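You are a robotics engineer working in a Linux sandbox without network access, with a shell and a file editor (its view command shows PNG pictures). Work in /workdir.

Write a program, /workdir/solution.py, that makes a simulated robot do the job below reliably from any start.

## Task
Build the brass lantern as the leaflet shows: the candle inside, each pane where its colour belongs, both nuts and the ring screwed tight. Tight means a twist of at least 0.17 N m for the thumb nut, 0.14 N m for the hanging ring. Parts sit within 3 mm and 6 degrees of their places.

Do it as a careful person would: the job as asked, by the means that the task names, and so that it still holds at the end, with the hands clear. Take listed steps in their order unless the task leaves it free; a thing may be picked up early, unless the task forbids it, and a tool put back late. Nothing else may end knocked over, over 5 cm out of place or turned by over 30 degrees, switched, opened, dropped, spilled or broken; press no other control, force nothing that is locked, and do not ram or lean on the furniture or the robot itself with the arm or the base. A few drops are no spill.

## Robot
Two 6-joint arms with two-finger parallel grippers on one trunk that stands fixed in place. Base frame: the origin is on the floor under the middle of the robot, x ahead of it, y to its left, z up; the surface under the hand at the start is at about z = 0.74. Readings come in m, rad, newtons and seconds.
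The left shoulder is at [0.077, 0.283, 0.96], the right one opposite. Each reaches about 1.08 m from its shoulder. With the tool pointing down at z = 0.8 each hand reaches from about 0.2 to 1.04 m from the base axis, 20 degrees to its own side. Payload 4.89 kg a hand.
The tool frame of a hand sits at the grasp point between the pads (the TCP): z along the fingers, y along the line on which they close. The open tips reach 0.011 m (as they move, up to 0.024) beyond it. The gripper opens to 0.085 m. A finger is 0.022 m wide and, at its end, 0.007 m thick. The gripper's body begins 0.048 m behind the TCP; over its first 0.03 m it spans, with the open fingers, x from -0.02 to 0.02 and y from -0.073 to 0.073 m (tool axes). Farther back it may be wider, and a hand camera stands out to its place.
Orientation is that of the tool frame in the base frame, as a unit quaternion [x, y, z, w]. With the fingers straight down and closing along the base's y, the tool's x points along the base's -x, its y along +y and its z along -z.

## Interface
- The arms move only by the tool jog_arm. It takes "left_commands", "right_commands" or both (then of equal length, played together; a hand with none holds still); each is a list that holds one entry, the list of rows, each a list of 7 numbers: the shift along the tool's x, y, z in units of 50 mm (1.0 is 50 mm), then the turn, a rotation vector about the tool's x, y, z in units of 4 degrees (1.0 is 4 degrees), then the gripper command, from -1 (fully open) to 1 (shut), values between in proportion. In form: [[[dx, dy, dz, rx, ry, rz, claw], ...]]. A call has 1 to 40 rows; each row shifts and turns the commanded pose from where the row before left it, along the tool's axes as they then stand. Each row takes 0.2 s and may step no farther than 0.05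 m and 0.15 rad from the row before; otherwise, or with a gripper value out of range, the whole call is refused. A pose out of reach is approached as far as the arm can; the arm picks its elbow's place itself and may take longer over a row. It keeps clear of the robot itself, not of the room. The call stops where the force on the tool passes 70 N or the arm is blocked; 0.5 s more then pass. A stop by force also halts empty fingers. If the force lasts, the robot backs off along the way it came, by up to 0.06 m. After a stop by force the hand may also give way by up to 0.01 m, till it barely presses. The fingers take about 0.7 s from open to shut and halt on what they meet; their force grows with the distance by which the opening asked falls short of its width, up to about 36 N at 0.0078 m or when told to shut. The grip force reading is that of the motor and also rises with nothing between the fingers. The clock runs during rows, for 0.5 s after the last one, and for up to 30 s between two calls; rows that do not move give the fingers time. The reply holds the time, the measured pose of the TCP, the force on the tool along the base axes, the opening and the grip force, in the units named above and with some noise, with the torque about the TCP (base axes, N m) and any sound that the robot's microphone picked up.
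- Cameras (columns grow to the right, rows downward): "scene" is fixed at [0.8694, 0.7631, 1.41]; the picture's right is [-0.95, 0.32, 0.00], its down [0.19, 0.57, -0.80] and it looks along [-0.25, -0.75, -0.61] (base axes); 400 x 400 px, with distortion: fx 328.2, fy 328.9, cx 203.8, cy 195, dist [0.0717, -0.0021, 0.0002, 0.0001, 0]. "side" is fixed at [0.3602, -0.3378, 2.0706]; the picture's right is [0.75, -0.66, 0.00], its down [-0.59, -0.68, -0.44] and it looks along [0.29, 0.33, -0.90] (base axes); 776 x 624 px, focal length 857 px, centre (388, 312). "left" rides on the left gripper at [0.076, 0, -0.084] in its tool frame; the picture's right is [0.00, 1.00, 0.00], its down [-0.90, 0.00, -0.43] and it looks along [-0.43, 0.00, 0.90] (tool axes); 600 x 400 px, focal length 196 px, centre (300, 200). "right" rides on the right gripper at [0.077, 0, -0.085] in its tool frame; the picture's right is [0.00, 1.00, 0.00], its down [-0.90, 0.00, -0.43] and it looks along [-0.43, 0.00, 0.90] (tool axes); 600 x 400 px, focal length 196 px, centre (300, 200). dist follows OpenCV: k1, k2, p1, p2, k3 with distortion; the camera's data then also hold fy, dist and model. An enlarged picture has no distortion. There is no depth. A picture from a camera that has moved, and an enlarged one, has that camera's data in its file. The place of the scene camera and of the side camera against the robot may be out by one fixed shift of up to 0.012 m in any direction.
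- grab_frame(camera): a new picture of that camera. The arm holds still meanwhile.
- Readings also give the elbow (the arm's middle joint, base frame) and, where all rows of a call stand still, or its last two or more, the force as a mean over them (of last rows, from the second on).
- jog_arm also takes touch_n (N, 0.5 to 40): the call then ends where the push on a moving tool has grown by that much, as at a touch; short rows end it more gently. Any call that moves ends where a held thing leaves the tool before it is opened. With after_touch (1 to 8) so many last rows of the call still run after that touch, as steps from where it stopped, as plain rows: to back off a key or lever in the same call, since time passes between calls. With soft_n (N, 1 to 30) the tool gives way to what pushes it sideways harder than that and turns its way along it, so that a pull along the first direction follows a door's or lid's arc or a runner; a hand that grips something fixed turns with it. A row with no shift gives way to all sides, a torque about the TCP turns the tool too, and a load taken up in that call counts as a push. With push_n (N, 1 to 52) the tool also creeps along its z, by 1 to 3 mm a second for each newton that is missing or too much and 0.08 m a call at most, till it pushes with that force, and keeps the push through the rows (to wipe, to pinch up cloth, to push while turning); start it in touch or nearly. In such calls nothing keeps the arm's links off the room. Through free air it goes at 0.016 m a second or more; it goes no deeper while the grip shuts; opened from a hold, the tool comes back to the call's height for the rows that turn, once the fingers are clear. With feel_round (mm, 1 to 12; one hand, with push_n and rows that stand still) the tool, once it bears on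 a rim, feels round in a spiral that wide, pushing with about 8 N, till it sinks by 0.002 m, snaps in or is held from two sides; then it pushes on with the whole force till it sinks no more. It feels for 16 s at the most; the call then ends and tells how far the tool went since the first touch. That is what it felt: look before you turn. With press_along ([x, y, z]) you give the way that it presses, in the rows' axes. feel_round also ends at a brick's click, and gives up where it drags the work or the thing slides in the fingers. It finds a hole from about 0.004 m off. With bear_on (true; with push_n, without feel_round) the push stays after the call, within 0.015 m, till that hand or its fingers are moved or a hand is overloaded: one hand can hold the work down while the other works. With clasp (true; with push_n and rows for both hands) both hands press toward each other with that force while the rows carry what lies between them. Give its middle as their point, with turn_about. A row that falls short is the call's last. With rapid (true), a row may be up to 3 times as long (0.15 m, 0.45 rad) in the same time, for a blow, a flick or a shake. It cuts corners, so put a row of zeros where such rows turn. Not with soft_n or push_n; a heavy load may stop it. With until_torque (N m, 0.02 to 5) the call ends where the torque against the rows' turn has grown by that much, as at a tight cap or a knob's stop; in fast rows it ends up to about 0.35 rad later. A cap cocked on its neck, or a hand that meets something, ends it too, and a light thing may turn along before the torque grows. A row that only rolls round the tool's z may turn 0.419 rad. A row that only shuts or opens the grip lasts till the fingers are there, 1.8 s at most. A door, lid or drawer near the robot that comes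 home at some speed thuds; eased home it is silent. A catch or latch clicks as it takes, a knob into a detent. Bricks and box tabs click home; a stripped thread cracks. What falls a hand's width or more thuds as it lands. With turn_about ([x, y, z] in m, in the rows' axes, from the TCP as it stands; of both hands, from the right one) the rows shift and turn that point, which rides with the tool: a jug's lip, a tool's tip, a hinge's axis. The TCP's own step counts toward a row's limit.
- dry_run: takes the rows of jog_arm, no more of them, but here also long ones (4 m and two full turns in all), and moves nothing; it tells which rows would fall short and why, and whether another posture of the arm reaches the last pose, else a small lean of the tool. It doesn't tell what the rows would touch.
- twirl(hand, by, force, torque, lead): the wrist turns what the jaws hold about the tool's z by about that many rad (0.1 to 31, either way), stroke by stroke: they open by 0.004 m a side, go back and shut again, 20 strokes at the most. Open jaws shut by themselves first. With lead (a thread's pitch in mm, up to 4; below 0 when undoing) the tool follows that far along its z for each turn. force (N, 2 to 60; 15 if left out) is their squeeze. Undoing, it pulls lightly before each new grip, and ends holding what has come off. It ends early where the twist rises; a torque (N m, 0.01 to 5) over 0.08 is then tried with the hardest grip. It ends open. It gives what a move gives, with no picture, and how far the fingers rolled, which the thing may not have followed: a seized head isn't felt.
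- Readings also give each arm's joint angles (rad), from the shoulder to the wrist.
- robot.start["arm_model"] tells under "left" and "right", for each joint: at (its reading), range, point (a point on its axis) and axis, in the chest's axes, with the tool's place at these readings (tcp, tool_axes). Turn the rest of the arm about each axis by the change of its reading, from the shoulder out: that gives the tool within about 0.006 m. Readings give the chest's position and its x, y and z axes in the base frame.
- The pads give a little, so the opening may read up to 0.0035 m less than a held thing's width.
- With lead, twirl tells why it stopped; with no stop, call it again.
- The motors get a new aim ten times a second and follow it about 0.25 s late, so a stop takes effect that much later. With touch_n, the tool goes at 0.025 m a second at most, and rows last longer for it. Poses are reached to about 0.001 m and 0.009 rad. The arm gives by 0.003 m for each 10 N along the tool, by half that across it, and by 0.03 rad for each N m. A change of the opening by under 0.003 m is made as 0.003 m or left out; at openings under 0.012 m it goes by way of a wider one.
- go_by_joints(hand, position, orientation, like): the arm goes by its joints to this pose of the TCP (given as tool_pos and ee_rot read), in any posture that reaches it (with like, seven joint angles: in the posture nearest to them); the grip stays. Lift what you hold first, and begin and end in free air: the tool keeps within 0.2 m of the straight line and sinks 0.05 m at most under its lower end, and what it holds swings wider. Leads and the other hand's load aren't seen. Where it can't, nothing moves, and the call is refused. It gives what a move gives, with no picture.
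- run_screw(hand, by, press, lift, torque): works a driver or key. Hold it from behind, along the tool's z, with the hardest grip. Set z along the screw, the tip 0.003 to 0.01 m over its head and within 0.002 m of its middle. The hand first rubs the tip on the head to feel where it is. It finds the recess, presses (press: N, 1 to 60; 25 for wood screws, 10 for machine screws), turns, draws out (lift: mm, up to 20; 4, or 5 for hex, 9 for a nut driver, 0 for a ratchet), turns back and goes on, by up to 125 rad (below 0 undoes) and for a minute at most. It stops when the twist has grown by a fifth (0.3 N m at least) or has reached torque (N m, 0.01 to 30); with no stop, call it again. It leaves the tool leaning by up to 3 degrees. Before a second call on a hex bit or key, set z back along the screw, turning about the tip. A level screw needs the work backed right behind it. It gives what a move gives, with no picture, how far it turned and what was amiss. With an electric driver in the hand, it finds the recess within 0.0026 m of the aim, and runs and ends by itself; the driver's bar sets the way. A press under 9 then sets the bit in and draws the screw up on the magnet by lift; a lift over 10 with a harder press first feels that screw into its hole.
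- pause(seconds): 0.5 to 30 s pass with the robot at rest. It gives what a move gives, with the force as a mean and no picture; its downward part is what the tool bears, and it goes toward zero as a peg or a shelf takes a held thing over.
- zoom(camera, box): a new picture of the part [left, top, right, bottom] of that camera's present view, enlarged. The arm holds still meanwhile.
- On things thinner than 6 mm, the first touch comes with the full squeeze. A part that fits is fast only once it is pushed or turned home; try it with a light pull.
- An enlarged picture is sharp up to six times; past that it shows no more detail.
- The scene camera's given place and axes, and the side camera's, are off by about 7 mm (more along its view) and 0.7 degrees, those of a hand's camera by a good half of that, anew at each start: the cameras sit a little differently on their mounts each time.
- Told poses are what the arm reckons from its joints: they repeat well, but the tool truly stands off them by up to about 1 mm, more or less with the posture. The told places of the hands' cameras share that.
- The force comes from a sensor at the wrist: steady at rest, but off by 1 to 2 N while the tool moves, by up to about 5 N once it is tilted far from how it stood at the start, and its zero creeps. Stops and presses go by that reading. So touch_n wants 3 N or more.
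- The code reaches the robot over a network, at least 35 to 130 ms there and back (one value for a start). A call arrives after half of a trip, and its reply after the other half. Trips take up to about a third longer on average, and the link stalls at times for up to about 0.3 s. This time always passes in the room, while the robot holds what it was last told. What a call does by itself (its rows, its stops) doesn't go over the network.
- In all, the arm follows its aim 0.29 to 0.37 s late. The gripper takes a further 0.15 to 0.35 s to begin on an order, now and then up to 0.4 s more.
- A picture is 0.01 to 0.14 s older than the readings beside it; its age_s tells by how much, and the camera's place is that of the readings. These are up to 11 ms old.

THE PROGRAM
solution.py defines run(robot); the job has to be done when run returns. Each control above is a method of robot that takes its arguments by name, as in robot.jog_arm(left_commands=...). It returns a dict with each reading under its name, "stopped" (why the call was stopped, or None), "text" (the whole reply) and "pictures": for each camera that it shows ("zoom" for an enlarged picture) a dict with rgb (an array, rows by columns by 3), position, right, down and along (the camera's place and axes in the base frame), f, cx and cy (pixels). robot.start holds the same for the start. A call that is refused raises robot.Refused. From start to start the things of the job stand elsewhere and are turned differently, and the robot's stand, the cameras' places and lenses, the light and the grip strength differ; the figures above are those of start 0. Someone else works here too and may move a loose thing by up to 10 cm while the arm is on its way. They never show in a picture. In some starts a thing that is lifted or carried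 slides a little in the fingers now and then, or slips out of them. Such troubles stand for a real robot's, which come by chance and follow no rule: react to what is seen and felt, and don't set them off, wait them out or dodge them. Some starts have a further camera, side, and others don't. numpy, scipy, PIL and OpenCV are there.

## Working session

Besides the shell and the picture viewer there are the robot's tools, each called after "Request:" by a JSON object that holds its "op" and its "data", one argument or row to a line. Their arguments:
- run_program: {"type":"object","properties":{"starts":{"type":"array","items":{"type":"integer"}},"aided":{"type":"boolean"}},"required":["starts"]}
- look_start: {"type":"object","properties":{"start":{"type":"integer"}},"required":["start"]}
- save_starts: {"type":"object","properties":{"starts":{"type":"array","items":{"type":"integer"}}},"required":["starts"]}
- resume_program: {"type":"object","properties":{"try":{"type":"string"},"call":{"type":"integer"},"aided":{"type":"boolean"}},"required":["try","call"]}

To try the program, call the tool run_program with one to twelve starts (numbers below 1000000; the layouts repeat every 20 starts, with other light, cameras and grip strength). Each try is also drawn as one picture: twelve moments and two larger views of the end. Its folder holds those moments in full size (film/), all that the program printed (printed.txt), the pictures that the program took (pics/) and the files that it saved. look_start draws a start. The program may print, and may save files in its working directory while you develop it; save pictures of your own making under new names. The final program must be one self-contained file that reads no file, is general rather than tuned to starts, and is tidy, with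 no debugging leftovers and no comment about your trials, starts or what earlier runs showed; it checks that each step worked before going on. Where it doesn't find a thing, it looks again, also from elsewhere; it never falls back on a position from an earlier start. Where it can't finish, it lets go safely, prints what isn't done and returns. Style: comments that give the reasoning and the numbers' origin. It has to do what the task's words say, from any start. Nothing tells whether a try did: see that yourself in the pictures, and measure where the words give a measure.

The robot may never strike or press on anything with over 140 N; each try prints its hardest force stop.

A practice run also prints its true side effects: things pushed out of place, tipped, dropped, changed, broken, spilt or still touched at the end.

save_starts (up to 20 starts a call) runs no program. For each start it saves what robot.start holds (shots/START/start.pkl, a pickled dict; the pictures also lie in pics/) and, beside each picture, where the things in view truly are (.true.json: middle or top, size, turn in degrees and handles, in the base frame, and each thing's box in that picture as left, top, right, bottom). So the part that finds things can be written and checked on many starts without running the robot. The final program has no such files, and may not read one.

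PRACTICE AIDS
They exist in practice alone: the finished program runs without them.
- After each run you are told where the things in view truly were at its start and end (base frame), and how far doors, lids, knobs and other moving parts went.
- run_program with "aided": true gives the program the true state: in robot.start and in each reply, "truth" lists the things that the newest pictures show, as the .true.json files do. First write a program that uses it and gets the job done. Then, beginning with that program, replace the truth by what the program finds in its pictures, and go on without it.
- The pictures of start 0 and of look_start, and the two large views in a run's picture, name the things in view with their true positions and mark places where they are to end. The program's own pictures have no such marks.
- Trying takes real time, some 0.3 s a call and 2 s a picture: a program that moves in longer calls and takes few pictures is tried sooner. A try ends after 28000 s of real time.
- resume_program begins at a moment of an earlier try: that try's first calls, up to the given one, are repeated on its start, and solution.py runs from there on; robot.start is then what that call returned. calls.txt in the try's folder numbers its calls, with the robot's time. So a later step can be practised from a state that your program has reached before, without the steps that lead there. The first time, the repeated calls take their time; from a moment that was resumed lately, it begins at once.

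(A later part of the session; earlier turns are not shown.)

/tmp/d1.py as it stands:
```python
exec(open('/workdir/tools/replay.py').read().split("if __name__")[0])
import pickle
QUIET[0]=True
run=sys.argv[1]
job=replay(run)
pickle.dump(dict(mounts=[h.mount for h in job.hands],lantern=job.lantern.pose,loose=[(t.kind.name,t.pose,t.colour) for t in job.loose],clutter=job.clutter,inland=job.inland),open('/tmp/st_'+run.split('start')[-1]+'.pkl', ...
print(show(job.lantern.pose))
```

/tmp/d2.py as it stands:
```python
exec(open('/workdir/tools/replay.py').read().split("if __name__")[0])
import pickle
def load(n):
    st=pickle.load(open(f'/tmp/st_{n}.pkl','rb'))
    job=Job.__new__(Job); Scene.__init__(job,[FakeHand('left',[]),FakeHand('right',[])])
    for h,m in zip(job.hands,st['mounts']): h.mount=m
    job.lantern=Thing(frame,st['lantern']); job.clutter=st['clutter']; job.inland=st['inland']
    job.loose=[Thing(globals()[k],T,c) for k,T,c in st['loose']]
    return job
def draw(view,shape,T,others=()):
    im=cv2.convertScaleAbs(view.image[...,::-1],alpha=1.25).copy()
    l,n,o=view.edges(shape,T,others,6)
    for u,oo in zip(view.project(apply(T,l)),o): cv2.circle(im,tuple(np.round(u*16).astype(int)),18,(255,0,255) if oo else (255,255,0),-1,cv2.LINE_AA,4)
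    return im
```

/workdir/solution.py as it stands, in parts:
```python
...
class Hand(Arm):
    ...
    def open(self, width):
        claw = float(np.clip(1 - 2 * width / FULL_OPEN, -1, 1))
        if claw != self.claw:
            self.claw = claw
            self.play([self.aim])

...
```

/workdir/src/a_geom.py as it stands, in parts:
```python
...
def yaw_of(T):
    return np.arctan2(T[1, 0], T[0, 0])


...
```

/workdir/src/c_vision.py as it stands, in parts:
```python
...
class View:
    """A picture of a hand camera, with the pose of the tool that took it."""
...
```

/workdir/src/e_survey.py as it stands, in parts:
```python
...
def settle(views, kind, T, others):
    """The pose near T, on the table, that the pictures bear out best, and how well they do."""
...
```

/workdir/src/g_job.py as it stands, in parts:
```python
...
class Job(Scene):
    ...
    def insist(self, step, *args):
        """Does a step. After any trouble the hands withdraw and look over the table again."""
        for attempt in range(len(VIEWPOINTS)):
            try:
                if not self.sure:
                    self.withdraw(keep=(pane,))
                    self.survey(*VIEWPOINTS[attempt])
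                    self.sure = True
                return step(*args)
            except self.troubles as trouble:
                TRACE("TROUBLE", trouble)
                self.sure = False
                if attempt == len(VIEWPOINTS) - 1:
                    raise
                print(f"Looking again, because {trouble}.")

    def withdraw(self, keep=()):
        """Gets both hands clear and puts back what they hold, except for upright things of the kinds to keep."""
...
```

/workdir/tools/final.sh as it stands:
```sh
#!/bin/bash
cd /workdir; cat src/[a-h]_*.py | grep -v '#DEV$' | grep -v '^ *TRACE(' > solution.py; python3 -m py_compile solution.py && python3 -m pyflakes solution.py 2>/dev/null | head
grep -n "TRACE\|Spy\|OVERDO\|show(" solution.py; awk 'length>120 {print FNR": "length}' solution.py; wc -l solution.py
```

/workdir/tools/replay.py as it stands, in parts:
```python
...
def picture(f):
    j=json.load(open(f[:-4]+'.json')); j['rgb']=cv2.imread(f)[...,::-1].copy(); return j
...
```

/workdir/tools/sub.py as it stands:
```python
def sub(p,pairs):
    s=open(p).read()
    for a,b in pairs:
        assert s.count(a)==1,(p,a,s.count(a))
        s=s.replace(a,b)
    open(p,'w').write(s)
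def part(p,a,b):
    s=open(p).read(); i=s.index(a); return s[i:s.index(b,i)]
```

```bash
cd /workdir; tools/final.sh; for s in 644408 677718; do grep "FORCED\|SLIDE\|TROUBLE" runs/030_start$s/log.txt | cut -c1-150 | tr '\n' ';'; echo; done; grep -n "out of reach" -B26 runs/030_start677718/log.txt | cut -c1-210 | head -50
```

```text
1746 solution.py
FORCED -13;SLIDE 0.027179289239737225;FORCED -12;SLIDE 0.020782232286341018;FORCED 11;SLIDE 0.027140218818935358;FORCED 15;SLIDE 0.027071352127596704;FORCED -10;SLIDE 0.026597034285290255;FORCED 13;SLIDE 0.023981245060530343;
FORCED -13;SLIDE 0.024998526502902907;FORCED -12;SLIDE 0.02710689183417503;FORCED 11;SLIDE 0.025836569142746124;FORCED 15;SLIDE 0.02466544053606201;FORCED -10;FORCED 13;TROUBLE the right hand was stopped: out of reach;TROUBLE the blue pane can't be brought to its place;TROUBLE the blue pane can't be brought to its place;TROUBLE the blue pane can't be brought to its place;TROUBLE the blue pane can't be brought to its place;TROUBLE the blue pane can't be brought to its place;
230-    [199] jog_arm l 20 {'touch_n': 8} t=392.6 p=[751.7  65.1 878.8] F=[ 0.2 -0.1 -0.4] T=[0.02 0.03 0.02] w=4.0 q7=1.302
231-    [200] jog_arm l 7 {'touch_n': 5} t=394.7 p=[751.8  64.8 871.7] F=[0.  0.4 0.8] T=[-0.07  0.    0.01] w=4.0 q7=1.3 STOP stopped in row 7 (left hand): the force on the tool changed by as much as was asked
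232-TOUCH 1.0
233-    [201] jog_arm l 1  t=396.1 p=[751.8  64.8 871.6] F=[0.1 0.3 0.1] T=[-0.04  0.02  0.02] w=16.0 q7=1.3
234-    [202] jog_arm l 8  t=398.4 p=[ 751.9   64.3 1059.7] F=[0.1 0.4 0. ] T=[-0.05  0.01  0.  ] w=16.0 q7=1.302
235-SIDE 075_side_frame frame q 0.81  moved [-0.64  1.42  0.41] [0.04 0.05 0.1 ]
236-SEEN 076_seen_pane pane q 0.88  moved [-0.13  0.13 -0.43] [-0. -0.  0.]
237-PLAN blue pane 0 4.5 right
238-    [205] jog_arm r 1  t=401.3 p=[ 798.8 -102.7 1119.2] F=[-1.6 -1.1  0.7] T=[ 0.12 -0.2  -0.16] w=22.4 q7=-1.861
239-    [206] jog_arm l 14  t=404.9 p=[ 449.4  519.  1061.2] F=[-0.2  0.  -0.1] T=[ 0.   -0.02  0.  ] w=16.0 q7=-0.588
240-    [207] jog_arm r 12  t=408.1 p=[ 827.4 -227.7  911.9] F=[-0.9 -0.4  0.6] T=[ 0.07 -0.15  0.  ] w=22.4 q7=-1.581
241-LOCATE 077_locate_pane blue pane q 0.93  moved [0.02 0.88 0.  ] [ 0.85 -0.   -0.45]
242-FORCED 13
243-    [209] jog_arm r 15 {'touch_n': 4} t=412.1 p=[ 825.5 -214.1  857.6] F=[-0.7 -0.3  1.2] T=[ 0.06 -0.12  0.  ] w=22.4 q7=-1.552
244-    [210] jog_arm r 1  t=413.9 p=[ 825.6 -214.1  857.6] F=[-0.5 -0.2  0.9] T=[ 0.05 -0.17  0.01] w=4.0 q7=-1.553
245-    [211] jog_arm r 4  t=415.4 p=[ 825.5 -214.2  882.7] F=[-0.6 -0.2 -0.4] T=[ 0.07 -0.11 -0.03] w=4.0 q7=-1.552
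246-    [212] jog_arm r 8  t=417.8 p=[ 824.7 -214.8 1059.9] F=[-0.7 -0.2 -0.1] T=[ 0.08 -0.12 -0.02] w=4.0 q7=-1.553
247-    [213] jog_arm r 9  t=420.4 p=[ 839.2   14.6 1011.8] F=[-1.  -0.7  0.7] T=[ 0.13 -0.13  0.  ] w=4.0 q7=-0.663
248-    [214] jog_arm l 1  t=422.4 p=[ 449.7  519.  1061.2] F=[0.1 0.  0. ] T=[0.   0.03 0.01] w=85.2 q7=-0.588
249-    [215] jog_arm l 13  t=425.8 p=[ 709.2  145.2 1123.9] F=[-0.1 -0.8 -1.7] T=[-0.08 -0.11  0.11] w=85.2 q7=-0.6
250-    [216] jog_arm r 8 {'touch_n': 4} t=428.1 p=[838.8  14.5 988.1] F=[-0.6 -0.1  2.9] T=[ 0.04 -0.08  0.  ] w=4.0 q7=-0.663
251-OWN 078_own_frame frame q 0.81  moved [-0.64  1.2   0.  ] [-0.    0.    0.14]
252-SIDE 079_side_frame frame q 0.83  moved [ 0.31 -0.75  0.15] [-0.01 -0.05 -0.1 ]
253-HELD 080_held_pane pane q 0.81 [0.83, 0.8] moved [-9.02  0.    0.32] [ 0. -3.  0.]
254-MISS [-10.21  -1.01   0.58] [-0.07 -2.99 -0.11]
255-    [220] jog_arm r 2  t=431.0 p=[845.2  26.3 994.5] F=[-1.  -0.2 -0.2] T=[ 0.06 -0.15 -0.01] w=4.0 q7=-0.648
256:       >> right hand out of reach, approached as far as the arm can: row 2 (row 2: joint 3 at its end (1 is at the shoulder); short by 0.003 m and 0.017 rad)
257:TROUBLE the right hand was stopped: out of reach
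```

```bash
cd /workdir && export OMP_NUM_THREADS=1 && python - <<'E'
exec(open('tools/sub.py').read())
sub('src/g_job.py',[
("""                    self.withdraw(keep=(pane,))
""","""                    # A pane is hard to put back in its slot, so that is done only when the grip on it seems at fault.
                    self.withdraw(keep=() if attempt == 3 else (pane,))
"""),
])
E
tools/final.sh; diff solution.py old/final_028.py; python /tmp/d1.py runs/029_start688819
```

```text
1747 solution.py
1038d1037
< SLIDE = 0.045       # this far over its seat a pane has more than half its length in the grooves
1151,1157c1150,1152
<         # As a last resort, which costs as much as a gap of 3 mm, a pane is let go before it is down.
<         for short, extra in [(0, 0)] + [(SLIDE, 8)] * (kind is pane):
<             cost, i = hand.easiest([raised(self.lantern.pose @ p @ G, short) for p in places],
<                                    kind.grip[0] + RELEASE, kind.entry + HOVER + 0.01 - short, points)
<             if cost < NO_WAY:
<                 break
<         return cost + extra, places[i]
---
>         cost, i = hand.easiest([self.lantern.pose @ p @ G for p in places], kind.grip[0] + RELEASE,
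>                                kind.entry + HOVER + 0.01, points)
>         return cost, places[i]
1276,1277c1271
<                     # A pane is hard to put back in its slot, so that is done only when the grip on it seems at fault.
<                     self.withdraw(keep=() if attempt == 3 else (pane,))
---
>                     self.withdraw(keep=(pane,))
1372,1377c1366,1367
<             # It may lean in its slot by 3 degrees; the fingers will straighten it about its foot. Seen
<             # edge on, it shows little of its place along the slot, so that is kept from the survey.
<             leans = [thing.pose @ pose(rotvec=(a, 0, 0)) for a in np.radians(np.linspace(-3, 3, 13))]
<             T = match([view], PANE, leans, 0.005, [thing.pose[:3, 1]], others)
<             T = fit([view], PANE, T, (0.5, 3, 0, 2, 0, 2), thing.pose, others)
<             quality = likeness([view], PANE, T, others)
---
>             # It may lean in its slot by 3 degrees; the fingers will straighten it about its foot.
>             quality, T = follow([view], PANE, thing.pose, (3, 3, 0, 2, 0, 3), others, thing.pose)
1474,1479c1464
<             across = view.camera[:3, :2].T
<             if kind is ring:
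<                 # The round boss may have rolled between the pads, and the hoop with it.
<                 rolled = [T @ flat(0, 0, 0, a) for a in np.radians(np.arange(-20, 21, 2))]
<                 T = match([view], RING, rolled, 0.006, across, fingers)
<             quality, M = follow([view], kind.shape, T, (3, 3, 3, 1, 1, 1), fingers, axes=across)
---
>             quality, M = follow([view], kind.shape, T, (3, 3, 3, 1, 1, 1), fingers, axes=view.camera[:3, :2].T)
1610c1595
<         Tells whether it may be let go: as a rule, nearer to its seat than to the rim, and within 8 mm of it."""
---
>         Tells whether it came to rest nearer to its seat than to the rim, and within 8 mm of it."""
1617,1620d1601
<         if kind is pane and 0.008 < self.height(hand, place) < SLIDE:
<             # A finger off the pane's middle has met a post. Once let go, the pane slides down its grooves.
<             hand.go(raised(hand.aim, 0.002))
<             return True
[552.932  73.747 740.   ] [  0.     -0.    174.476]
```

```bash
cd /workdir && python - <<'E'
exec(open('tools/sub.py').read())
sub('src/g_job.py',[("so that is done only when the grip on it seems at fault.","so it is taken afresh only after three attempts.")])
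E
tools/final.sh; cp solution.py old/final_031.py; rm -rf old/src_run031; cp -r src old/src_run031
```

```text
1747 solution.py
```

Request:
{"op": "run_program", "data": {
  "starts": [744408,755518,766609,777703,788815,799904,811100,822211,833312,844416,855510,866619]
}}

```text
start 744408: the program ran to its end; ended at 1068 s after 529 calls; force stops 0; side effects: none; picture: runs/031_start744408/film.png
truly, at the start (base frame, m): lantern frame middle [0.747, 0.015, 0.814], turned 23.0 degrees; green pane middle [0.92, 0.345, 0.802], turned -111.0 degrees; red pane middle [0.894, 0.275, 0.802], turned -111.0 degrees; blue pane middle [0.867, 0.204, 0.802], turned -111.0 degrees; red pane middle [0.914, -0.071, 0.802], turned -83.0 degrees; blue pane middle [0.923, -0.145, 0.802], turned -83.0 degrees; green pane middle [0.933, -0.22, 0.802], turned -83.0 degrees; pillar candle middle [0.79, 0.15, 0.776], turned 98.0 degrees; lantern roof middle [0.738, -0.245, 0.781], turned -68.0 degrees; thumb nut middle [0.682, 0.222, 0.755], turned -119.0 degrees; thumb nut middle [0.616, 0.23, 0.755], turned 145.0 degrees; hanging ring middle [0.894, 0.005, 0.748], turned -1.0 degrees; pane rack middle [0.894, 0.275, 0.753], turned -111.0 degrees
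truly, at the end (base frame, m): lantern frame middle [0.746, 0.015, 0.814], turned 23.0 degrees; green pane middle [0.727, 0.062, 0.818], turned -157.0 degrees; red pane middle [0.777, 0.056, 0.818], turned 143.0 degrees; blue pane middle [0.697, 0.022, 0.818], turned 83.0 degrees; red pane middle [0.716, -0.025, 0.818], turned -37.0 degrees; blue pane middle [0.796, 0.009, 0.818], turned -97.0 degrees; green pane middle [0.766, -0.032, 0.818], turned 23.0 degrees; pillar candle middle [0.747, 0.015, 0.8], turned 44.0 degrees; lantern roof middle [0.746, 0.015, 0.915], turned 23.0 degrees; thumb nut middle [0.673, -0.016, 0.892], turned -127.0 degrees; thumb nut middle [0.82, 0.046, 0.892], turned 131.0 degrees; hanging ring middle [0.746, 0.015, 0.972], turned 146.0 degrees
The nut took 0.31 N m (0.17 is asked).
The nut took 0.33 N m (0.17 is asked).
The ring took 0.26 N m (0.14 is asked).
The lantern is built.

start 755518: the program ran to its end; ended at 1215 s after 567 calls; force stops 0; side effects: none; picture: runs/031_start755518/film.png
truly, at the start (base frame, m): lantern frame middle [0.798, 0.045, 0.814], turned 178.0 degrees; green pane middle [0.829, 0.338, 0.802], turned -80.0 degrees; red pane middle [0.842, 0.264, 0.802], turned -80.0 degrees; blue pane middle [0.855, 0.191, 0.802], turned -80.0 degrees; red pane middle [0.824, -0.15, 0.802], turned -88.0 degrees; blue pane middle [0.828, -0.225, 0.802], turned -88.0 degrees; green pane middle [0.831, -0.3, 0.802], turned -88.0 degrees; pillar candle middle [0.722, 0.275, 0.776], turned -7.0 degrees; lantern roof middle [0.635, -0.216, 0.781], turned 41.0 degrees; thumb nut middle [0.696, 0.221, 0.755], turned 54.0 degrees; thumb nut middle [0.583, 0.432, 0.755], turned -8.0 degrees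; hanging ring middle [0.642, -0.016, 0.748], turned 125.0 degrees; pane rack middle [0.828, -0.225, 0.753], turned -88.0 degrees; pane rack middle [0.842, 0.264, 0.753], turned -80.0 degrees
truly, at the end (base frame, m): lantern frame middle [0.804, 0.047, 0.814], turned 171.0 degrees; green pane middle [0.812, 0.098, 0.818], turned -9.0 degrees; red pane middle [0.851, 0.066, 0.818], turned -68.0 degrees; blue pane middle [0.765, 0.079, 0.818], turned 51.0 degrees; red pane middle [0.757, 0.03, 0.818], turned 111.0 degrees; blue pane middle [0.843, 0.016, 0.818], turned -129.0 degrees; green pane middle [0.797, -0.002, 0.818], turned -9.0 degrees; pillar candle middle [0.805, 0.047, 0.8], turned -17.0 degrees; lantern roof middle [0.804, 0.047, 0.915], turned -9.0 degrees; thumb nut middle [0.725, 0.06, 0.892], turned 7.0 degrees; thumb nut middle [0.883, 0.035, 0.892], turned -31.0 degrees; hanging ring middle [0.804, 0.047, 0.972], turned 111.0 degrees
The nut took 0.38 N m (0.17 is asked).
The nut took 0.19 N m (0.17 is asked).
The ring took 0.26 N m (0.14 is asked).
The lantern is built.

start 766609: the program ran to its end; ended at 1070 s after 501 calls; force stops 0; side effects: none; picture: runs/031_start766609/film.png
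truly, at the start (base frame, m): lantern frame middle [0.626, 0.16, 0.814], turned -87.0 degrees; green pane middle [0.79, 0.502, 0.802], turned -85.0 degrees; red pane middle [0.797, 0.427, 0.802], turned -85.0 degrees; blue pane middle [0.804, 0.352, 0.802], turned -85.0 degrees; red pane middle [0.763, -0.081, 0.802], turned -95.0 degrees; blue pane middle [0.757, -0.155, 0.802], turned -95.0 degrees; green pane middle [0.751, -0.23, 0.802], turned -95.0 degrees; pillar candle middle [0.524, 0.315, 0.776], turned 77.0 degrees; lantern roof middle [0.608, -0.139, 0.781], turned 65.0 degrees; thumb nut middle [0.822, 0.246, 0.755], turned -174.0 degrees; thumb nut middle [0.778, 0.61, 0.755], turned 23.0 degrees; hanging ring middle [0.828, 0.148, 0.748], turned 133.0 degrees; pane rack middle [0.757, -0.155, 0.753], turned -95.0 degrees; pane rack middle [0.797, 0.427, 0.753], turned -85.0 degrees
truly, at the end (base frame, m): lantern frame middle [0.625, 0.161, 0.814], turned -87.0 degrees; green pane middle [0.675, 0.164, 0.818], turned 93.0 degrees; red pane middle [0.652, 0.119, 0.818], turned -147.0 degrees; blue pane middle [0.648, 0.206, 0.818], turned -27.0 degrees; red pane middle [0.598, 0.203, 0.818], turned 33.0 degrees; blue pane middle [0.602, 0.117, 0.818], turned 152.0 degrees; green pane middle [0.575, 0.158, 0.818], turned -87.0 degrees; pillar candle middle [0.625, 0.161, 0.8], turned 50.0 degrees; lantern roof middle [0.625, 0.161, 0.915], turned 93.0 degrees; thumb nut middle [0.621, 0.241, 0.892], turned 94.0 degrees; thumb nut middle [0.629, 0.081, 0.892], turned -102.0 degrees; hanging ring middle [0.625, 0.161, 0.972], turned 32.0 degrees
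The nut took 0.32 N m (0.17 is asked).
The nut took 0.37 N m (0.17 is asked).
The ring took 0.40 N m (0.14 is asked).
The lantern is built.

start 777703: the program ran to its end; ended at 1079 s after 522 calls; force stops 0; side effects: none; picture: runs/031_start777703/film.png
truly, at the start (base frame, m): lantern frame middle [0.805, 0.003, 0.814], turned -91.0 degrees; green pane middle [0.759, 0.38, 0.802], turned -102.0 degrees; red pane middle [0.743, 0.307, 0.802], turned -102.0 degrees; blue pane middle [0.727, 0.234, 0.802], turned -102.0 degrees; red pane middle [0.818, -0.195, 0.802], turned -68.0 degrees; blue pane middle [0.846, -0.265, 0.802], turned -68.0 degrees; green pane middle [0.874, -0.334, 0.802], turned -68.0 degrees; pillar candle middle [0.615, 0.066, 0.776], turned -38.0 degrees; lantern roof middle [0.664, -0.298, 0.781], turned -119.0 degrees; thumb nut middle [0.85, 0.148, 0.755], turned -96.0 degrees; thumb nut middle [0.617, 0.151, 0.755], turned 112.0 degrees; hanging ring middle [0.626, -0.049, 0.748], turned 13.0 degrees; pane rack middle [0.743, 0.307, 0.753], turned -102.0 degrees
truly, at the end (base frame, m): lantern frame middle [0.804, 0.003, 0.814], turned -91.0 degrees; green pane middle [0.755, 0.004, 0.818], turned 89.0 degrees; red pane middle [0.78, 0.046, 0.818], turned -151.0 degrees; blue pane middle [0.83, 0.047, 0.818], turned 149.0 degrees; red pane middle [0.829, -0.041, 0.818], turned 29.0 degrees; blue pane middle [0.779, -0.04, 0.818], turned -31.0 degrees; green pane middle [0.855, 0.002, 0.818], turned 89.0 degrees; pillar candle middle [0.805, 0.003, 0.8], turned -53.0 degrees; lantern roof middle [0.804, 0.003, 0.915], turned -91.0 degrees; thumb nut middle [0.806, 0.083, 0.892], turned 151.0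 degrees; thumb nut middle [0.803, -0.077, 0.892], turned 140.0 degrees; hanging ring middle [0.804, 0.003, 0.972], turned 14.0 degrees
The nut took 0.31 N m (0.17 is asked).
The nut took 0.29 N m (0.17 is asked).
The ring took 0.25 N m (0.14 is asked).
The lantern is built.

start 788815: the program ran to its end; ended at 1222 s after 554 calls; force stops 0; side effects: none; picture: runs/031_start788815/film.png
truly, at the start (base frame, m): lantern frame middle [0.593, 0.124, 0.814], turned -85.0 degrees; green pane middle [0.739, 0.393, 0.802], turned -94.0 degrees; red pane middle [0.734, 0.319, 0.802], turned -94.0 degrees; blue pane middle [0.728, 0.244, 0.802], turned -94.0 degrees; red pane middle [0.734, -0.075, 0.802], turned -78.0 degrees; blue pane middle [0.749, -0.149, 0.802], turned -78.0 degrees; green pane middle [0.765, -0.222, 0.802], turned -78.0 degrees; pillar candle middle [0.767, 0.069, 0.776], turned 164.0 degrees; lantern roof middle [0.561, -0.276, 0.781], turned 173.0 degrees; thumb nut middle [0.611, 0.305, 0.755], turned 51.0 degrees; thumb nut middle [0.595, 0.252, 0.755], turned 99.0 degrees; hanging ring middle [0.587, -0.041, 0.748], turned -43.0 degrees; pane rack middle [0.734, 0.319, 0.753], turned -94.0 degrees; pane rack middle [0.749, -0.149, 0.753], turned -78.0 degrees
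truly, at the end (base frame, m): lantern frame middle [0.595, 0.124, 0.814], turned -85.0 degrees; green pane middle [0.645, 0.129, 0.818], turned 95.0 degrees; red pane middle [0.623, 0.083, 0.818], turned -146.0 degrees; blue pane middle [0.616, 0.169, 0.818], turned 155.0 degrees; red pane middle [0.567, 0.166, 0.818], turned 34.0 degrees; blue pane middle [0.574, 0.079, 0.818], turned -25.0 degrees; green pane middle [0.544, 0.12, 0.818], turned 95.0 degrees; pillar candle middle [0.594, 0.124, 0.8], turned 153.0 degrees; lantern roof middle [0.595, 0.125, 0.915], turned -85.0 degrees; thumb nut middle [0.601, 0.044, 0.892], turned -83.0 degrees; thumb nut middle [0.588, 0.204, 0.892], turned 163.0 degrees; hanging ring middle [0.595, 0.125, 0.972], turned 38.0 degrees
Looking again, because the left hand closed to 0.0 mm instead of 24 mm.
The nut took 0.31 N m (0.17 is asked).
The nut took 0.32 N m (0.17 is asked).
The ring took 0.26 N m (0.14 is asked).
The lantern is built.

start 799904: the program ran to its end; ended at 1094 s after 562 calls; force stops 0; side effects: none; picture: runs/031_start799904/film.png
truly, at the start (base frame, m): lantern frame middle [0.819, 0.024, 0.814], turned -90.0 degrees; green pane middle [0.784, 0.413, 0.802], turned -69.0 degrees; red pane middle [0.81, 0.343, 0.802], turned -69.0 degrees; blue pane middle [0.836, 0.273, 0.802], turned -69.0 degrees; red pane middle [0.869, -0.166, 0.802], turned -104.0 degrees; blue pane middle [0.851, -0.239, 0.802], turned -104.0 degrees; green pane middle [0.832, -0.312, 0.802], turned -104.0 degrees; pillar candle middle [0.681, 0.07, 0.776], turned 149.0 degrees; lantern roof middle [0.68, -0.27, 0.781], turned -177.0 degrees; thumb nut middle [0.653, 0.145, 0.755], turned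 -22.0 degrees; thumb nut middle [0.926, 0.276, 0.755], turned 15.0 degrees; hanging ring middle [0.693, 0.002, 0.748], turned 68.0 degrees; pane rack middle [0.851, -0.239, 0.753], turned -104.0 degrees; pane rack middle [0.81, 0.343, 0.753], turned -69.0 degrees
truly, at the end (base frame, m): lantern frame middle [0.819, 0.024, 0.814], turned -91.0 degrees; green pane middle [0.87, 0.024, 0.818], turned -91.0 degrees; red pane middle [0.795, 0.067, 0.818], turned 29.0 degrees; blue pane middle [0.845, 0.068, 0.818], turned -31.0 degrees; red pane middle [0.844, -0.02, 0.818], turned -151.0 degrees; blue pane middle [0.794, -0.019, 0.818], turned 149.0 degrees; green pane middle [0.769, 0.024, 0.818], turned -91.0 degrees; pillar candle middle [0.819, 0.025, 0.8], turned 133.0 degrees; lantern roof middle [0.819, 0.023, 0.915], turned -91.0 degrees; thumb nut middle [0.818, -0.056, 0.892], turned -84.0 degrees; thumb nut middle [0.82, 0.104, 0.892], turned -85.0 degrees; hanging ring middle [0.819, 0.023, 0.972], turned -43.0 degrees
Looking again, because the nut is not where it was.
The nut took 0.38 N m (0.17 is asked).
The nut took 0.34 N m (0.17 is asked).
The ring took 0.25 N m (0.14 is asked).
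The lantern is built.

start 811100: the program ran to its end; ended at 1196 s after 576 calls; force stops 0; side effects: none; picture: runs/031_start811100/film.png
truly, at the start (base frame, m): lantern frame middle [0.698, 0.14, 0.814], turned 59.0 degrees; green pane middle [0.871, 0.344, 0.802], turned -89.0 degrees; red pane middle [0.873, 0.269, 0.802], turned -89.0 degrees; blue pane middle [0.874, 0.194, 0.802], turned -89.0 degrees; red pane middle [0.859, -0.124, 0.802], turned -91.0 degrees; blue pane middle [0.858, -0.199, 0.802], turned -91.0 degrees; green pane middle [0.856, -0.274, 0.802], turned -91.0 degrees; pillar candle middle [0.751, 0.328, 0.776], turned 124.0 degrees; lantern roof middle [0.705, -0.167, 0.781], turned 165.0 degrees; thumb nut middle [0.602, 0.369, 0.755], turned -162.0 degrees; thumb nut middle [0.658, 0.33, 0.755], turned -31.0 degrees; hanging ring middle [0.898, 0.062, 0.748], turned -114.0 degrees; pane rack middle [0.873, 0.269, 0.753], turned -89.0 degrees; pane rack middle [0.858, -0.199, 0.753], turned -91.0 degrees
truly, at the end (base frame, m): lantern frame middle [0.697, 0.14, 0.814], turned 59.0 degrees; green pane middle [0.741, 0.114, 0.818], turned -121.0 degrees; red pane middle [0.698, 0.19, 0.818], turned -1.0 degrees; blue pane middle [0.741, 0.164, 0.818], turned -61.0 degrees; red pane middle [0.697, 0.089, 0.818], turned 179.0 degrees; blue pane middle [0.654, 0.115, 0.818], turned -61.0 degrees; green pane middle [0.654, 0.166, 0.818], turned -121.0 degrees; pillar candle middle [0.697, 0.14, 0.8], turned 123.0 degrees; lantern roof middle [0.697, 0.14, 0.915], turned -121.0 degrees; thumb nut middle [0.656, 0.071, 0.892], turned -152.0 degrees; thumb nut middle [0.738, 0.209, 0.892], turned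 -9.0 degrees; hanging ring middle [0.697, 0.14, 0.972], turned 180.0 degrees
Looking again, because the roof is not where it was.
Looking again, because the ring slipped out of the left hand.
The nut took 0.34 N m (0.17 is asked).
The nut took 0.35 N m (0.17 is asked).
The ring took 0.25 N m (0.14 is asked).
The lantern is built.

start 822211: the program ran to its end; ended at 1299 s after 626 calls; force stops 0; side effects: none; picture: runs/031_start822211/film.png
truly, at the start (base frame, m): lantern frame middle [0.756, 0.108, 0.814], turned -130.0 degrees; green pane middle [0.894, 0.468, 0.802], turned -101.0 degrees; red pane middle [0.879, 0.395, 0.802], turned -101.0 degrees; blue pane middle [0.864, 0.321, 0.802], turned -101.0 degrees; red pane middle [0.901, -0.087, 0.802], turned -111.0 degrees; blue pane middle [0.874, -0.157, 0.802], turned -111.0 degrees; green pane middle [0.846, -0.227, 0.802], turned -111.0 degrees; pillar candle middle [0.591, 0.077, 0.776], turned 111.0 degrees; lantern roof middle [0.698, -0.165, 0.781], turned 76.0 degrees; thumb nut middle [0.906, 0.054, 0.755], turned -121.0 degrees; thumb nut middle [0.604, 0.231, 0.755], turned -22.0 degrees; hanging ring middle [0.704, 0.305, 0.748], turned 153.0 degrees; pane rack middle [0.879, 0.395, 0.753], turned -101.0 degrees; pane rack middle [0.874, -0.157, 0.753], turned -111.0 degrees
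truly, at the end (base frame, m): lantern frame middle [0.756, 0.108, 0.814], turned -130.0 degrees; green pane middle [0.795, 0.076, 0.818], turned -130.0 degrees; red pane middle [0.765, 0.158, 0.818], turned 170.0 degrees; blue pane middle [0.804, 0.126, 0.818], turned 110.0 degrees; red pane middle [0.747, 0.059, 0.818], turned 170.0 degrees; blue pane middle [0.709, 0.091, 0.818], turned -70.0 degrees; green pane middle [0.718, 0.141, 0.818], turned -130.0 degrees; pillar candle middle [0.756, 0.109, 0.8], turned 115.0 degrees; lantern roof middle [0.757, 0.109, 0.915], turned 49.0 degrees; thumb nut middle [0.704, 0.048, 0.892], turned -124.0 degrees; thumb nut middle [0.808, 0.169, 0.892], turned -24.0 degrees; hanging ring middle [0.757, 0.109, 0.972], turned -8.0 degrees
Looking again, because the nut does not go in.
Looking again, because the left hand closed to 0.0 mm instead of 24 mm.
The nut took 0.31 N m (0.17 is asked).
The nut took 0.33 N m (0.17 is asked).
The ring took 0.26 N m (0.14 is asked).
The lantern is built.

start 833312: the program ran to its end; ended at 1116 s after 524 calls; force stops 0; side effects: none; picture: runs/031_start833312/film.png
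truly, at the start (base frame, m): lantern frame middle [0.691, 0.047, 0.814], turned -88.0 degrees; green pane middle [0.793, 0.399, 0.802], turned -99.0 degrees; red pane middle [0.782, 0.325, 0.802], turned -99.0 degrees; blue pane middle [0.77, 0.251, 0.802], turned -99.0 degrees; red pane middle [0.693, -0.187, 0.802], turned -79.0 degrees; blue pane middle [0.707, -0.261, 0.802], turned -79.0 degrees; green pane middle [0.721, -0.335, 0.802], turned -79.0 degrees; pillar candle middle [0.568, 0.022, 0.776], turned 98.0 degrees; lantern roof middle [0.565, -0.214, 0.781], turned 94.0 degrees; thumb nut middle [0.68, 0.331, 0.755], turned -100.0 degrees; thumb nut middle [0.572, 0.144, 0.755], turned 101.0 degrees; hanging ring middle [0.738, -0.096, 0.748], turned 114.0 degrees; pane rack middle [0.707, -0.261, 0.753], turned -79.0 degrees; pane rack middle [0.782, 0.325, 0.753], turned -99.0 degrees
truly, at the end (base frame, m): lantern frame middle [0.691, 0.048, 0.814], turned -89.0 degrees; green pane middle [0.742, 0.049, 0.818], turned 91.0 degrees; red pane middle [0.665, 0.09, 0.818], turned -149.0 degrees; blue pane middle [0.716, 0.092, 0.818], turned 151.0 degrees; red pane middle [0.717, 0.005, 0.818], turned 31.0 degrees; blue pane middle [0.667, 0.004, 0.818], turned -29.0 degrees; green pane middle [0.641, 0.047, 0.818], turned 91.0 degrees; pillar candle middle [0.691, 0.048, 0.8], turned 24.0 degrees; lantern roof middle [0.691, 0.048, 0.915], turned 91.0 degrees; thumb nut middle [0.69, 0.128, 0.892], turned 165.0 degrees; thumb nut middle [0.693, -0.032, 0.892], turned 22.0 degrees; hanging ring middle [0.691, 0.048, 0.972], turned -148.0 degrees
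The nut took 0.32 N m (0.17 is asked).
The nut took 0.34 N m (0.17 is asked).
The ring took 0.25 N m (0.14 is asked).
The lantern is built.

start 844416: the program ran to its end; ended at 1032 s after 506 calls; force stops 0; side effects: none; picture: runs/031_start844416/film.png
truly, at the start (base frame, m): lantern frame middle [0.777, 0.049, 0.814], turned -180.0 degrees; green pane middle [0.869, 0.32, 0.802], turned -95.0 degrees; red pane middle [0.862, 0.245, 0.802], turned -95.0 degrees; blue pane middle [0.855, 0.171, 0.802], turned -95.0 degrees; red pane middle [0.858, -0.212, 0.802], turned -106.0 degrees; blue pane middle [0.838, -0.284, 0.802], turned -106.0 degrees; green pane middle [0.817, -0.356, 0.802], turned -106.0 degrees; pillar candle middle [0.636, 0.142, 0.776], turned 12.0 degrees; lantern roof middle [0.667, -0.368, 0.781], turned -97.0 degrees; thumb nut middle [0.714, -0.108, 0.755], turned 88.0 degrees; thumb nut middle [0.621, 0.2, 0.755], turned -120.0 degrees; hanging ring middle [0.867, -0.117, 0.748], turned -144.0 degrees; pane rack middle [0.838, -0.284, 0.753], turned -106.0 degrees
truly, at the end (base frame, m): lantern frame middle [0.777, 0.049, 0.814], turned 180.0 degrees; green pane middle [0.778, 0.099, 0.818], turned 179.0 degrees; red pane middle [0.821, 0.074, 0.818], turned 119.0 degrees; blue pane middle [0.821, 0.024, 0.818], turned 60.0 degrees; red pane middle [0.733, 0.025, 0.818], turned 120.0 degrees; blue pane middle [0.734, 0.075, 0.818], turned -120.0 degrees; green pane middle [0.777, -0.002, 0.818], turned -180.0 degrees; pillar candle middle [0.777, 0.049, 0.8], turned 27.0 degrees; lantern roof middle [0.777, 0.048, 0.915], turned 0.0 degrees; thumb nut middle [0.697, 0.049, 0.892], turned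 63.0 degrees; thumb nut middle [0.857, 0.049, 0.892], turned -153.0 degrees; hanging ring middle [0.777, 0.048, 0.972], turned 123.0 degrees
The nut took 0.33 N m (0.17 is asked).
The nut took 0.27 N m (0.17 is asked).
The ring took 0.26 N m (0.14 is asked).
The lantern is built.

start 855510: the program ran to its end; ended at 1060 s after 515 calls; force stops 0; side effects: none; picture: runs/031_start855510/film.png
truly, at the start (base frame, m): lantern frame middle [0.798, 0.062, 0.814], turned 8.0 degrees; green pane middle [0.733, 0.351, 0.802], turned -82.0 degrees; red pane middle [0.744, 0.277, 0.802], turned -82.0 degrees; blue pane middle [0.754, 0.203, 0.802], turned -82.0 degrees; red pane middle [0.86, -0.124, 0.802], turned -101.0 degrees; blue pane middle [0.845, -0.197, 0.802], turned -101.0 degrees; green pane middle [0.831, -0.271, 0.802], turned -101.0 degrees; pillar candle middle [0.601, -0.019, 0.776], turned -1.0 degrees; lantern roof middle [0.613, -0.334, 0.781], turned 97.0 degrees; thumb nut middle [0.66, -0.08, 0.755], turned 164.0 degrees; thumb nut middle [0.56, 0.135, 0.755], turned 137.0 degrees; hanging ring middle [0.734, -0.081, 0.748], turned -157.0 degrees; pane rack middle [0.845, -0.197, 0.753], turned -101.0 degrees; pane rack middle [0.744, 0.277, 0.753], turned -82.0 degrees
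truly, at the end (base frame, m): lantern frame middle [0.799, 0.062, 0.814], turned 8.0 degrees; green pane middle [0.792, 0.112, 0.818], turned 8.0 degrees; red pane middle [0.839, 0.093, 0.818], turned -52.0 degrees; blue pane middle [0.845, 0.044, 0.818], turned 68.0 degrees; red pane middle [0.759, 0.032, 0.818], turned 128.0 degrees; blue pane middle [0.752, 0.082, 0.818], turned -112.0 degrees; green pane middle [0.806, 0.012, 0.818], turned -173.0 degrees; pillar candle middle [0.798, 0.062, 0.8], turned 37.0 degrees; lantern roof middle [0.799, 0.062, 0.915], turned -172.0 degrees; thumb nut middle [0.719, 0.051, 0.892], turned 146.0 degrees; thumb nut middle [0.878, 0.073, 0.892], turned 108.0 degrees; hanging ring middle [0.799, 0.062, 0.972], turned 133.0 degrees
The nut took 0.34 N m (0.17 is asked).
The nut took 0.34 N m (0.17 is asked).
The ring took 0.25 N m (0.14 is asked).
The lantern is built.

start 866619: the program ran to its end; ended at 1080 s after 522 calls; force stops 0; side effects: none; picture: runs/031_start866619/film.png
truly, at the start (base frame, m): lantern frame middle [0.553, 0.074, 0.814], turned 175.0 degrees; green pane middle [0.646, 0.385, 0.802], turned -68.0 degrees; red pane middle [0.674, 0.315, 0.802], turned -68.0 degrees; blue pane middle [0.701, 0.245, 0.802], turned -68.0 degrees; red pane middle [0.675, -0.164, 0.802], turned -108.0 degrees; blue pane middle [0.651, -0.235, 0.802], turned -108.0 degrees; green pane middle [0.628, -0.306, 0.802], turned -108.0 degrees; pillar candle middle [0.51, 0.235, 0.776], turned -86.0 degrees; lantern roof middle [0.47, -0.205, 0.781], turned 173.0 degrees; thumb nut middle [0.526, 0.426, 0.755], turned 34.0 degrees; thumb nut middle [0.457, 0.189, 0.755], turned 111.0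 degrees; hanging ring middle [0.459, -0.085, 0.748], turned -89.0 degrees; pane rack middle [0.674, 0.315, 0.753], turned -68.0 degrees; pane rack middle [0.651, -0.235, 0.753], turned -108.0 degrees
truly, at the end (base frame, m): lantern frame middle [0.554, 0.074, 0.814], turned 175.0 degrees; green pane middle [0.559, 0.124, 0.818], turned -5.0 degrees; red pane middle [0.6, 0.094, 0.818], turned -65.0 degrees; blue pane middle [0.513, 0.103, 0.818], turned 55.0 degrees; red pane middle [0.509, 0.052, 0.818], turned -65.0 degrees; blue pane middle [0.595, 0.044, 0.818], turned -125.0 degrees; green pane middle [0.549, 0.023, 0.818], turned 175.0 degrees; pillar candle middle [0.554, 0.074, 0.8], turned -91.0 degrees; lantern roof middle [0.555, 0.074, 0.915], turned 175.0 degrees; thumb nut middle [0.474, 0.081, 0.892], turned -22.0 degrees; thumb nut middle [0.633, 0.066, 0.892], turned 83.0 degrees; hanging ring middle [0.555, 0.074, 0.972], turned 45.0 degrees; pane rack middle [0.674, 0.315, 0.753], turned -68.0 degrees
Looking again, because the roof is not where it was.
The nut took 0.34 N m (0.17 is asked).
The nut took 0.35 N m (0.17 is asked).
The ring took 0.24 N m (0.14 is asked).
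The lantern is built.
```

```bash
cd /workdir && export OMP_NUM_THREADS=1; A=runs/031_start755518; awk 'NR>=300 && NR<=480 {printf "%s:%.1f%s ", $1, $2-p, ($4=="jog_arm"?"":"Z")} {p=$2}' $A/calls.txt; echo; python /tmp/d1.py $A; cat > /tmp/d10.py <<'E'
exec(open('/tmp/d2.py').read())
job=load(755518); T=job.lantern.pose
for f in sorted(glob.glob('runs/031_start755518/pics/*_zoom.png')):
    if int(f[-12:-9])<255: continue
    pic=picture(f); best=[]
    for h in job.hands:
        h.width=.036; v=View(pic,h); best.append((*settle([v],roofed_frame,T,[]),h.side))
    q,U,s=max(best,key=first)
    if q>.6: T=U
    print(f[-12:-9],s[0],'%.2f'%q,(U[:2,3]*1000).round(1),np.degrees(yaw_of(U)).round(1),'tool',(v.tool[:3,3]*1000).round(),'lean',np.degrees(np.arccos(-v.tool[2,2])).round())
E
python /tmp/d10.py
```

```text
300:1.4 301:4.6 302:1.4 303:4.6 304:1.4 305:4.6 306:1.6 307:4.7 308:1.5 309:4.6 310:1.6 311:4.6 312:1.5 313:4.6 314:1.6 315:3.8 316:1.0 317:1.0 318:1.0 319:1.0 320:1.0 321:1.4 322:2.8 323:0.1Z 324:4.8 325:4.3 326:0.1Z 327:0.4Z 328:2.0 329:4.2 330:3.3 331:0.1Z 332:3.9 333:1.6 334:1.6 335:2.8 336:3.6 337:4.3 338:4.6 339:0.1Z 340:0.5Z 341:0.4Z 342:1.2 343:1.8 344:0.1Z 345:0.6Z 346:0.5Z 347:1.2 348:2.1 349:1.3 350:2.3 351:0.1Z 352:0.4Z 353:4.7 354:2.2 355:0.1Z 356:4.2 357:3.6 358:1.2 359:1.2 360:1.3 361:1.2 362:1.2 363:1.4 364:1.2 365:1.2 366:1.2 367:1.2 368:1.2 369:1.3 370:5.0 371:1.4 372:1.0 373:1.0 374:4.8 375:1.8 376:4.8 377:1.6 378:6.3 379:1.9 380:4.9 381:1.4 382:4.8 383:2.4 384:4.9 385:1.6 386:6.8 387:2.3 388:4.8 389:1.4 390:5.6 391:2.3 392:4.8 393:1.6 394:6.0 395:2.2 396:4.8 397:1.4 398:5.8 399:2.0 400:4.8 401:1.5 402:6.9 403:2.3 404:4.8 405:1.6 406:7.1 407:2.8 408:4.8 409:1.6 410:7.2 411:2.4 412:4.9 413:1.6 414:8.0 415:2.6 416:4.9 417:1.4 418:7.7 419:1.0 420:1.0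 421:2.7 422:5.2 423:1.6 424:1.1 425:1.0 426:1.0 427:1.0 428:1.0 429:8.0 430:2.5 431:4.8 432:1.3 433:1.8 434:1.0 435:1.0 436:1.0 437:1.1 438:1.0 439:1.0 440:1.0 441:1.0 442:1.0 443:1.0 444:1.0 445:1.0 446:1.1 447:1.2 448:1.0 449:1.0 450:1.0 451:1.0 452:1.0 453:1.0 454:1.0 455:1.0 456:1.0 457:1.1 458:1.0 459:1.0 460:1.0 461:1.0 462:1.1 463:1.0 464:1.0 465:1.0 466:2.3 467:2.8 468:0.1Z 469:5.6 470:4.2 471:0.1Z 472:0.5Z 473:2.8 474:4.4 475:0.3Z 476:3.8 477:2.1 478:1.6 479:2.8 480:4.0 
[798.537  43.474 740.   ] [  0.     -0.    177.422]
255 r 0.34 [799.4  43.8] 177.6 tool [798.  43. 976.] lean 8.0
258 l 0.00 [790.5  35.5] 174.0 tool [ 634. -219.  877.] lean 8.0
267 l 0.62 [800.   49.9] 178.0 tool [797.  42. 976.] lean 8.0
268 l 0.53 [799.7  42.7] 177.5 tool [ 705.  199. 1124.] lean 40.0
269 r 0.19 [795.7  41.1] 175.8 tool [ 705.  199. 1124.] lean 40.0
274 l 0.80 [799.3  42.3] 176.9 tool [ 705.  199. 1124.] lean 40.0
275 l 0.78 [798.9  42.2] 176.9 tool [ 705.  199. 1124.] lean 40.0
279 l 0.00 [790.9  34.2] 173.5 tool [696. 221. 830.] lean 0.0
289 r 0.87 [797.7  39.7] 177.4 tool [720.  47. 927.] lean 0.0
290 r 0.62 [799.2  43.4] 177.5 tool [ 595.  -75. 1095.] lean 40.0
291 r 0.42 [799.2  43.1] 177.4 tool [ 595.  -75. 1095.] lean 40.0
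294 l 0.86 [799.9  43.7] 178.5 tool [718.  47. 928.] lean 0.0
295 r 0.63 [799.1  43.3] 177.5 tool [ 595.  -75. 1095.] lean 40.0
296 r 0.39 [799.2  43.1] 177.5 tool [ 595.  -75. 1095.] lean 40.0
303 r 0.68 [799.1  43.1] 177.6 tool [ 595.  -75. 1095.] lean 40.0
304 r 0.47 [799.3  42.9] 177.5 tool [ 595.  -75. 1095.] lean 40.0
307 l 0.95 [798.4  42.8] 177.5 tool [721.  45. 968.] lean 0.0
366 l 0.84 [798.6  42.2] 177.3 tool [719.  46. 967.] lean 0.0
369 r 0.71 [799.3  42.7] 177.9 tool [ 670. -122. 1079.] lean 40.0
370 r 0.59 [799.2  42.2] 177.6 tool [ 670. -122. 1079.] lean 40.0
374 l 0.00 [791.3  34.7] 174.5 tool [580. 430. 832.] lean 8.0
383 l 0.00 [791.3  34.7] 174.5 tool [876.  40. 931.] lean 8.0
384 r 0.74 [799.2  42.7] 177.5 tool [ 830. -129. 1094.] lean 40.0
385 r 0.77 [798.8  42.3] 177.8 tool [ 830. -129. 1094.] lean 40.0
388 l 0.00 [790.8  34.3] 174.4 tool [875.  41. 930.] lean 8.0
389 r 0.75 [799.2  42.7] 177.6 tool [ 830. -130. 1094.] lean 40.0
390 r 0.75 [798.8  42.2] 177.8 tool [ 830. -130. 1094.] lean 40.0
395 r 0.76 [799.3  42.7] 177.5 tool [ 830. -130. 1094.] lean 40.0
396 r 0.73 [798.8  42.2] 177.8 tool [ 830. -130. 1094.] lean 40.0
400 l 0.88 [798.2  42.5] 177.4 tool [874.  41. 970.] lean 15.0
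518 l 0.79 [803.5  45.5] 170.7 tool [865.  49. 969.] lean 15.0
522 r 0.71 [804.8  46. ] 170.9 tool [ 833. -134. 1077.] lean 40.0
523 r 0.66 [804.3  45.5] 171.2 tool [ 833. -134. 1077.] lean 40.0
526 l 0.00 [796.3  37.5] 167.8 tool [625. -32. 820.] lean 0.0
532 l 0.00 [796.3  37.5] 167.8 tool [ 500.  -27. 1094.] lean 53.0
536 l 0.00 [796.3  37.5] 167.8 tool [ 500.   55. 1146.] lean 53.0
548 l 0.00 [796.3  37.5] 167.8 tool [585.   0. 831.] lean 0.0
557 l 0.55 [803.7  45.4] 170.8 tool [803.  46. 997.] lean 0.0
558 r 0.74 [805.2  45.8] 170.9 tool [ 679.  -76. 1169.] lean 40.0
559 l 0.00 [797.2  37.8] 167.5 tool [ 679.  -76. 1169.] lean 40.0
564 r 0.75 [805.1  46. ] 171.0 tool [ 679.  -76. 1169.] lean 40.0
565 l 0.00 [797.1  38. ] 167.5 tool [ 679.  -76. 1169.] lean 40.0
569 l 0.80 [803.6  45.7] 170.7 tool [ 804.   46. 1038.] lean 0.0
616 l 0.82 [803.6  45.6] 170.7 tool [ 803.   46. 1037.] lean 0.0
619 r 0.72 [805.1  45.8] 170.8 tool [ 713. -105. 1159.] lean 40.0
620 l 0.00 [797.1  37.8] 167.4 tool [ 714. -105. 1159.] lean 40.0
```

```bash
cd /workdir && diff solution.py old/final_031.py && echo SAME && wc -l solution.py && python3 -c "import ast;ast.parse(open('solution.py').read());print('parses')" && grep -nE "TRACE|open\(|pickle|truth|imwrite|\.save\(" solution.py | head -20; echo ---; grep -niE "#.*(start [0-9]|run [0-9]|trial|earlier run|tried|debug)" solution.py | head
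```

```text
SAME
1747 solution.py
parses
745:    def open(self, width):
753:        self.open(0.0)
759:        self.open(width)
1291:                hand.open(hand.width + RELEASE)
1307:                hand.open(FULL_OPEN)
1429:            hand.open(thing.width + APPROACH)
1469:        taker.open(kind.grip[0] + APPROACH)
1485:            taker.open(kind.grip[0] + APPROACH)
1545:        watcher.open(FULL_OPEN)
1644:        watcher.open(FULL_OPEN)
1655:        hand.open(kind.clear)
1659:        hand.open(kind.clear)
1697:            hand.open(kind.clear)
---
1344:            # The two cameras may disagree till they are calibrated, so each one's pictures are also tried alone.
```

```bash
cd /workdir && grep -n "def screw" solution.py && grep -n "SPARE_TWIST" solution.py && sed -n 1,60p solution.py
```

```text
1650:    def screw(self):
1238:SPARE_TWIST = 0.04              # N m over what is asked: three times the noise of the torque less its zero
1723:                    enough = sum(t > kind.tight + SPARE_TWIST for t in twists) == 3 or twist > 2 * kind.tight
"""Builds the brass lantern: candle, six panes, roof, two nuts and the hanging ring.

Everything is found with the two hand cameras, by fitting the edges of simple models of the parts
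to the pictures. One hand takes a part and holds it over its place while the other watches from
the side; the part is lined up by both pictures, lowered by feel and then checked by sight. Nuts
and ring are turned till the wrist's sensor reads the twist that is asked. After any trouble, such
as a part that slipped or was moved, the hands withdraw, look over the table and try again.
"""
from functools import cached_property, lru_cache
from itertools import permutations, product

import cv2
import numpy as np
from scipy.optimize import least_squares
from scipy.spatial.transform import Rotation

MM = 0.001
UP = np.array([0.0, 0.0, 1.0])


# ---------------------------------------------------------------- poses (4 x 4 matrices)

def pose(p=(0, 0, 0), rotvec=(0, 0, 0)):
    T = np.eye(4)
    T[:3, :3] = cv2.Rodrigues(np.asarray(rotvec, float))[0]
    T[:3, 3] = p
    return T


def flat(x, y, z, yaw=0.0):
    """An upright pose."""
    return pose((x, y, z), (0, 0, yaw))


def inv(T):
    out = np.eye(4)
    out[:3, :3] = T[:3, :3].T
    out[:3, 3] = -T[:3, :3].T @ T[:3, 3]
    return out


def apply(T, points):
    return np.asarray(points, float) @ T[:3, :3].T + T[:3, 3]


def shifted(T, by):
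    """The pose moved along the base axes."""
    return pose(by) @ T


def rotvec(T):
    return Rotation.from_matrix(T[:3, :3]).as_rotvec()


def yaw_of(T):
    return np.arctan2(T[1, 0], T[0, 0])


def wrap(angle, period=2 * np.pi):
    return (angle + period / 2) % period - period / 2
```

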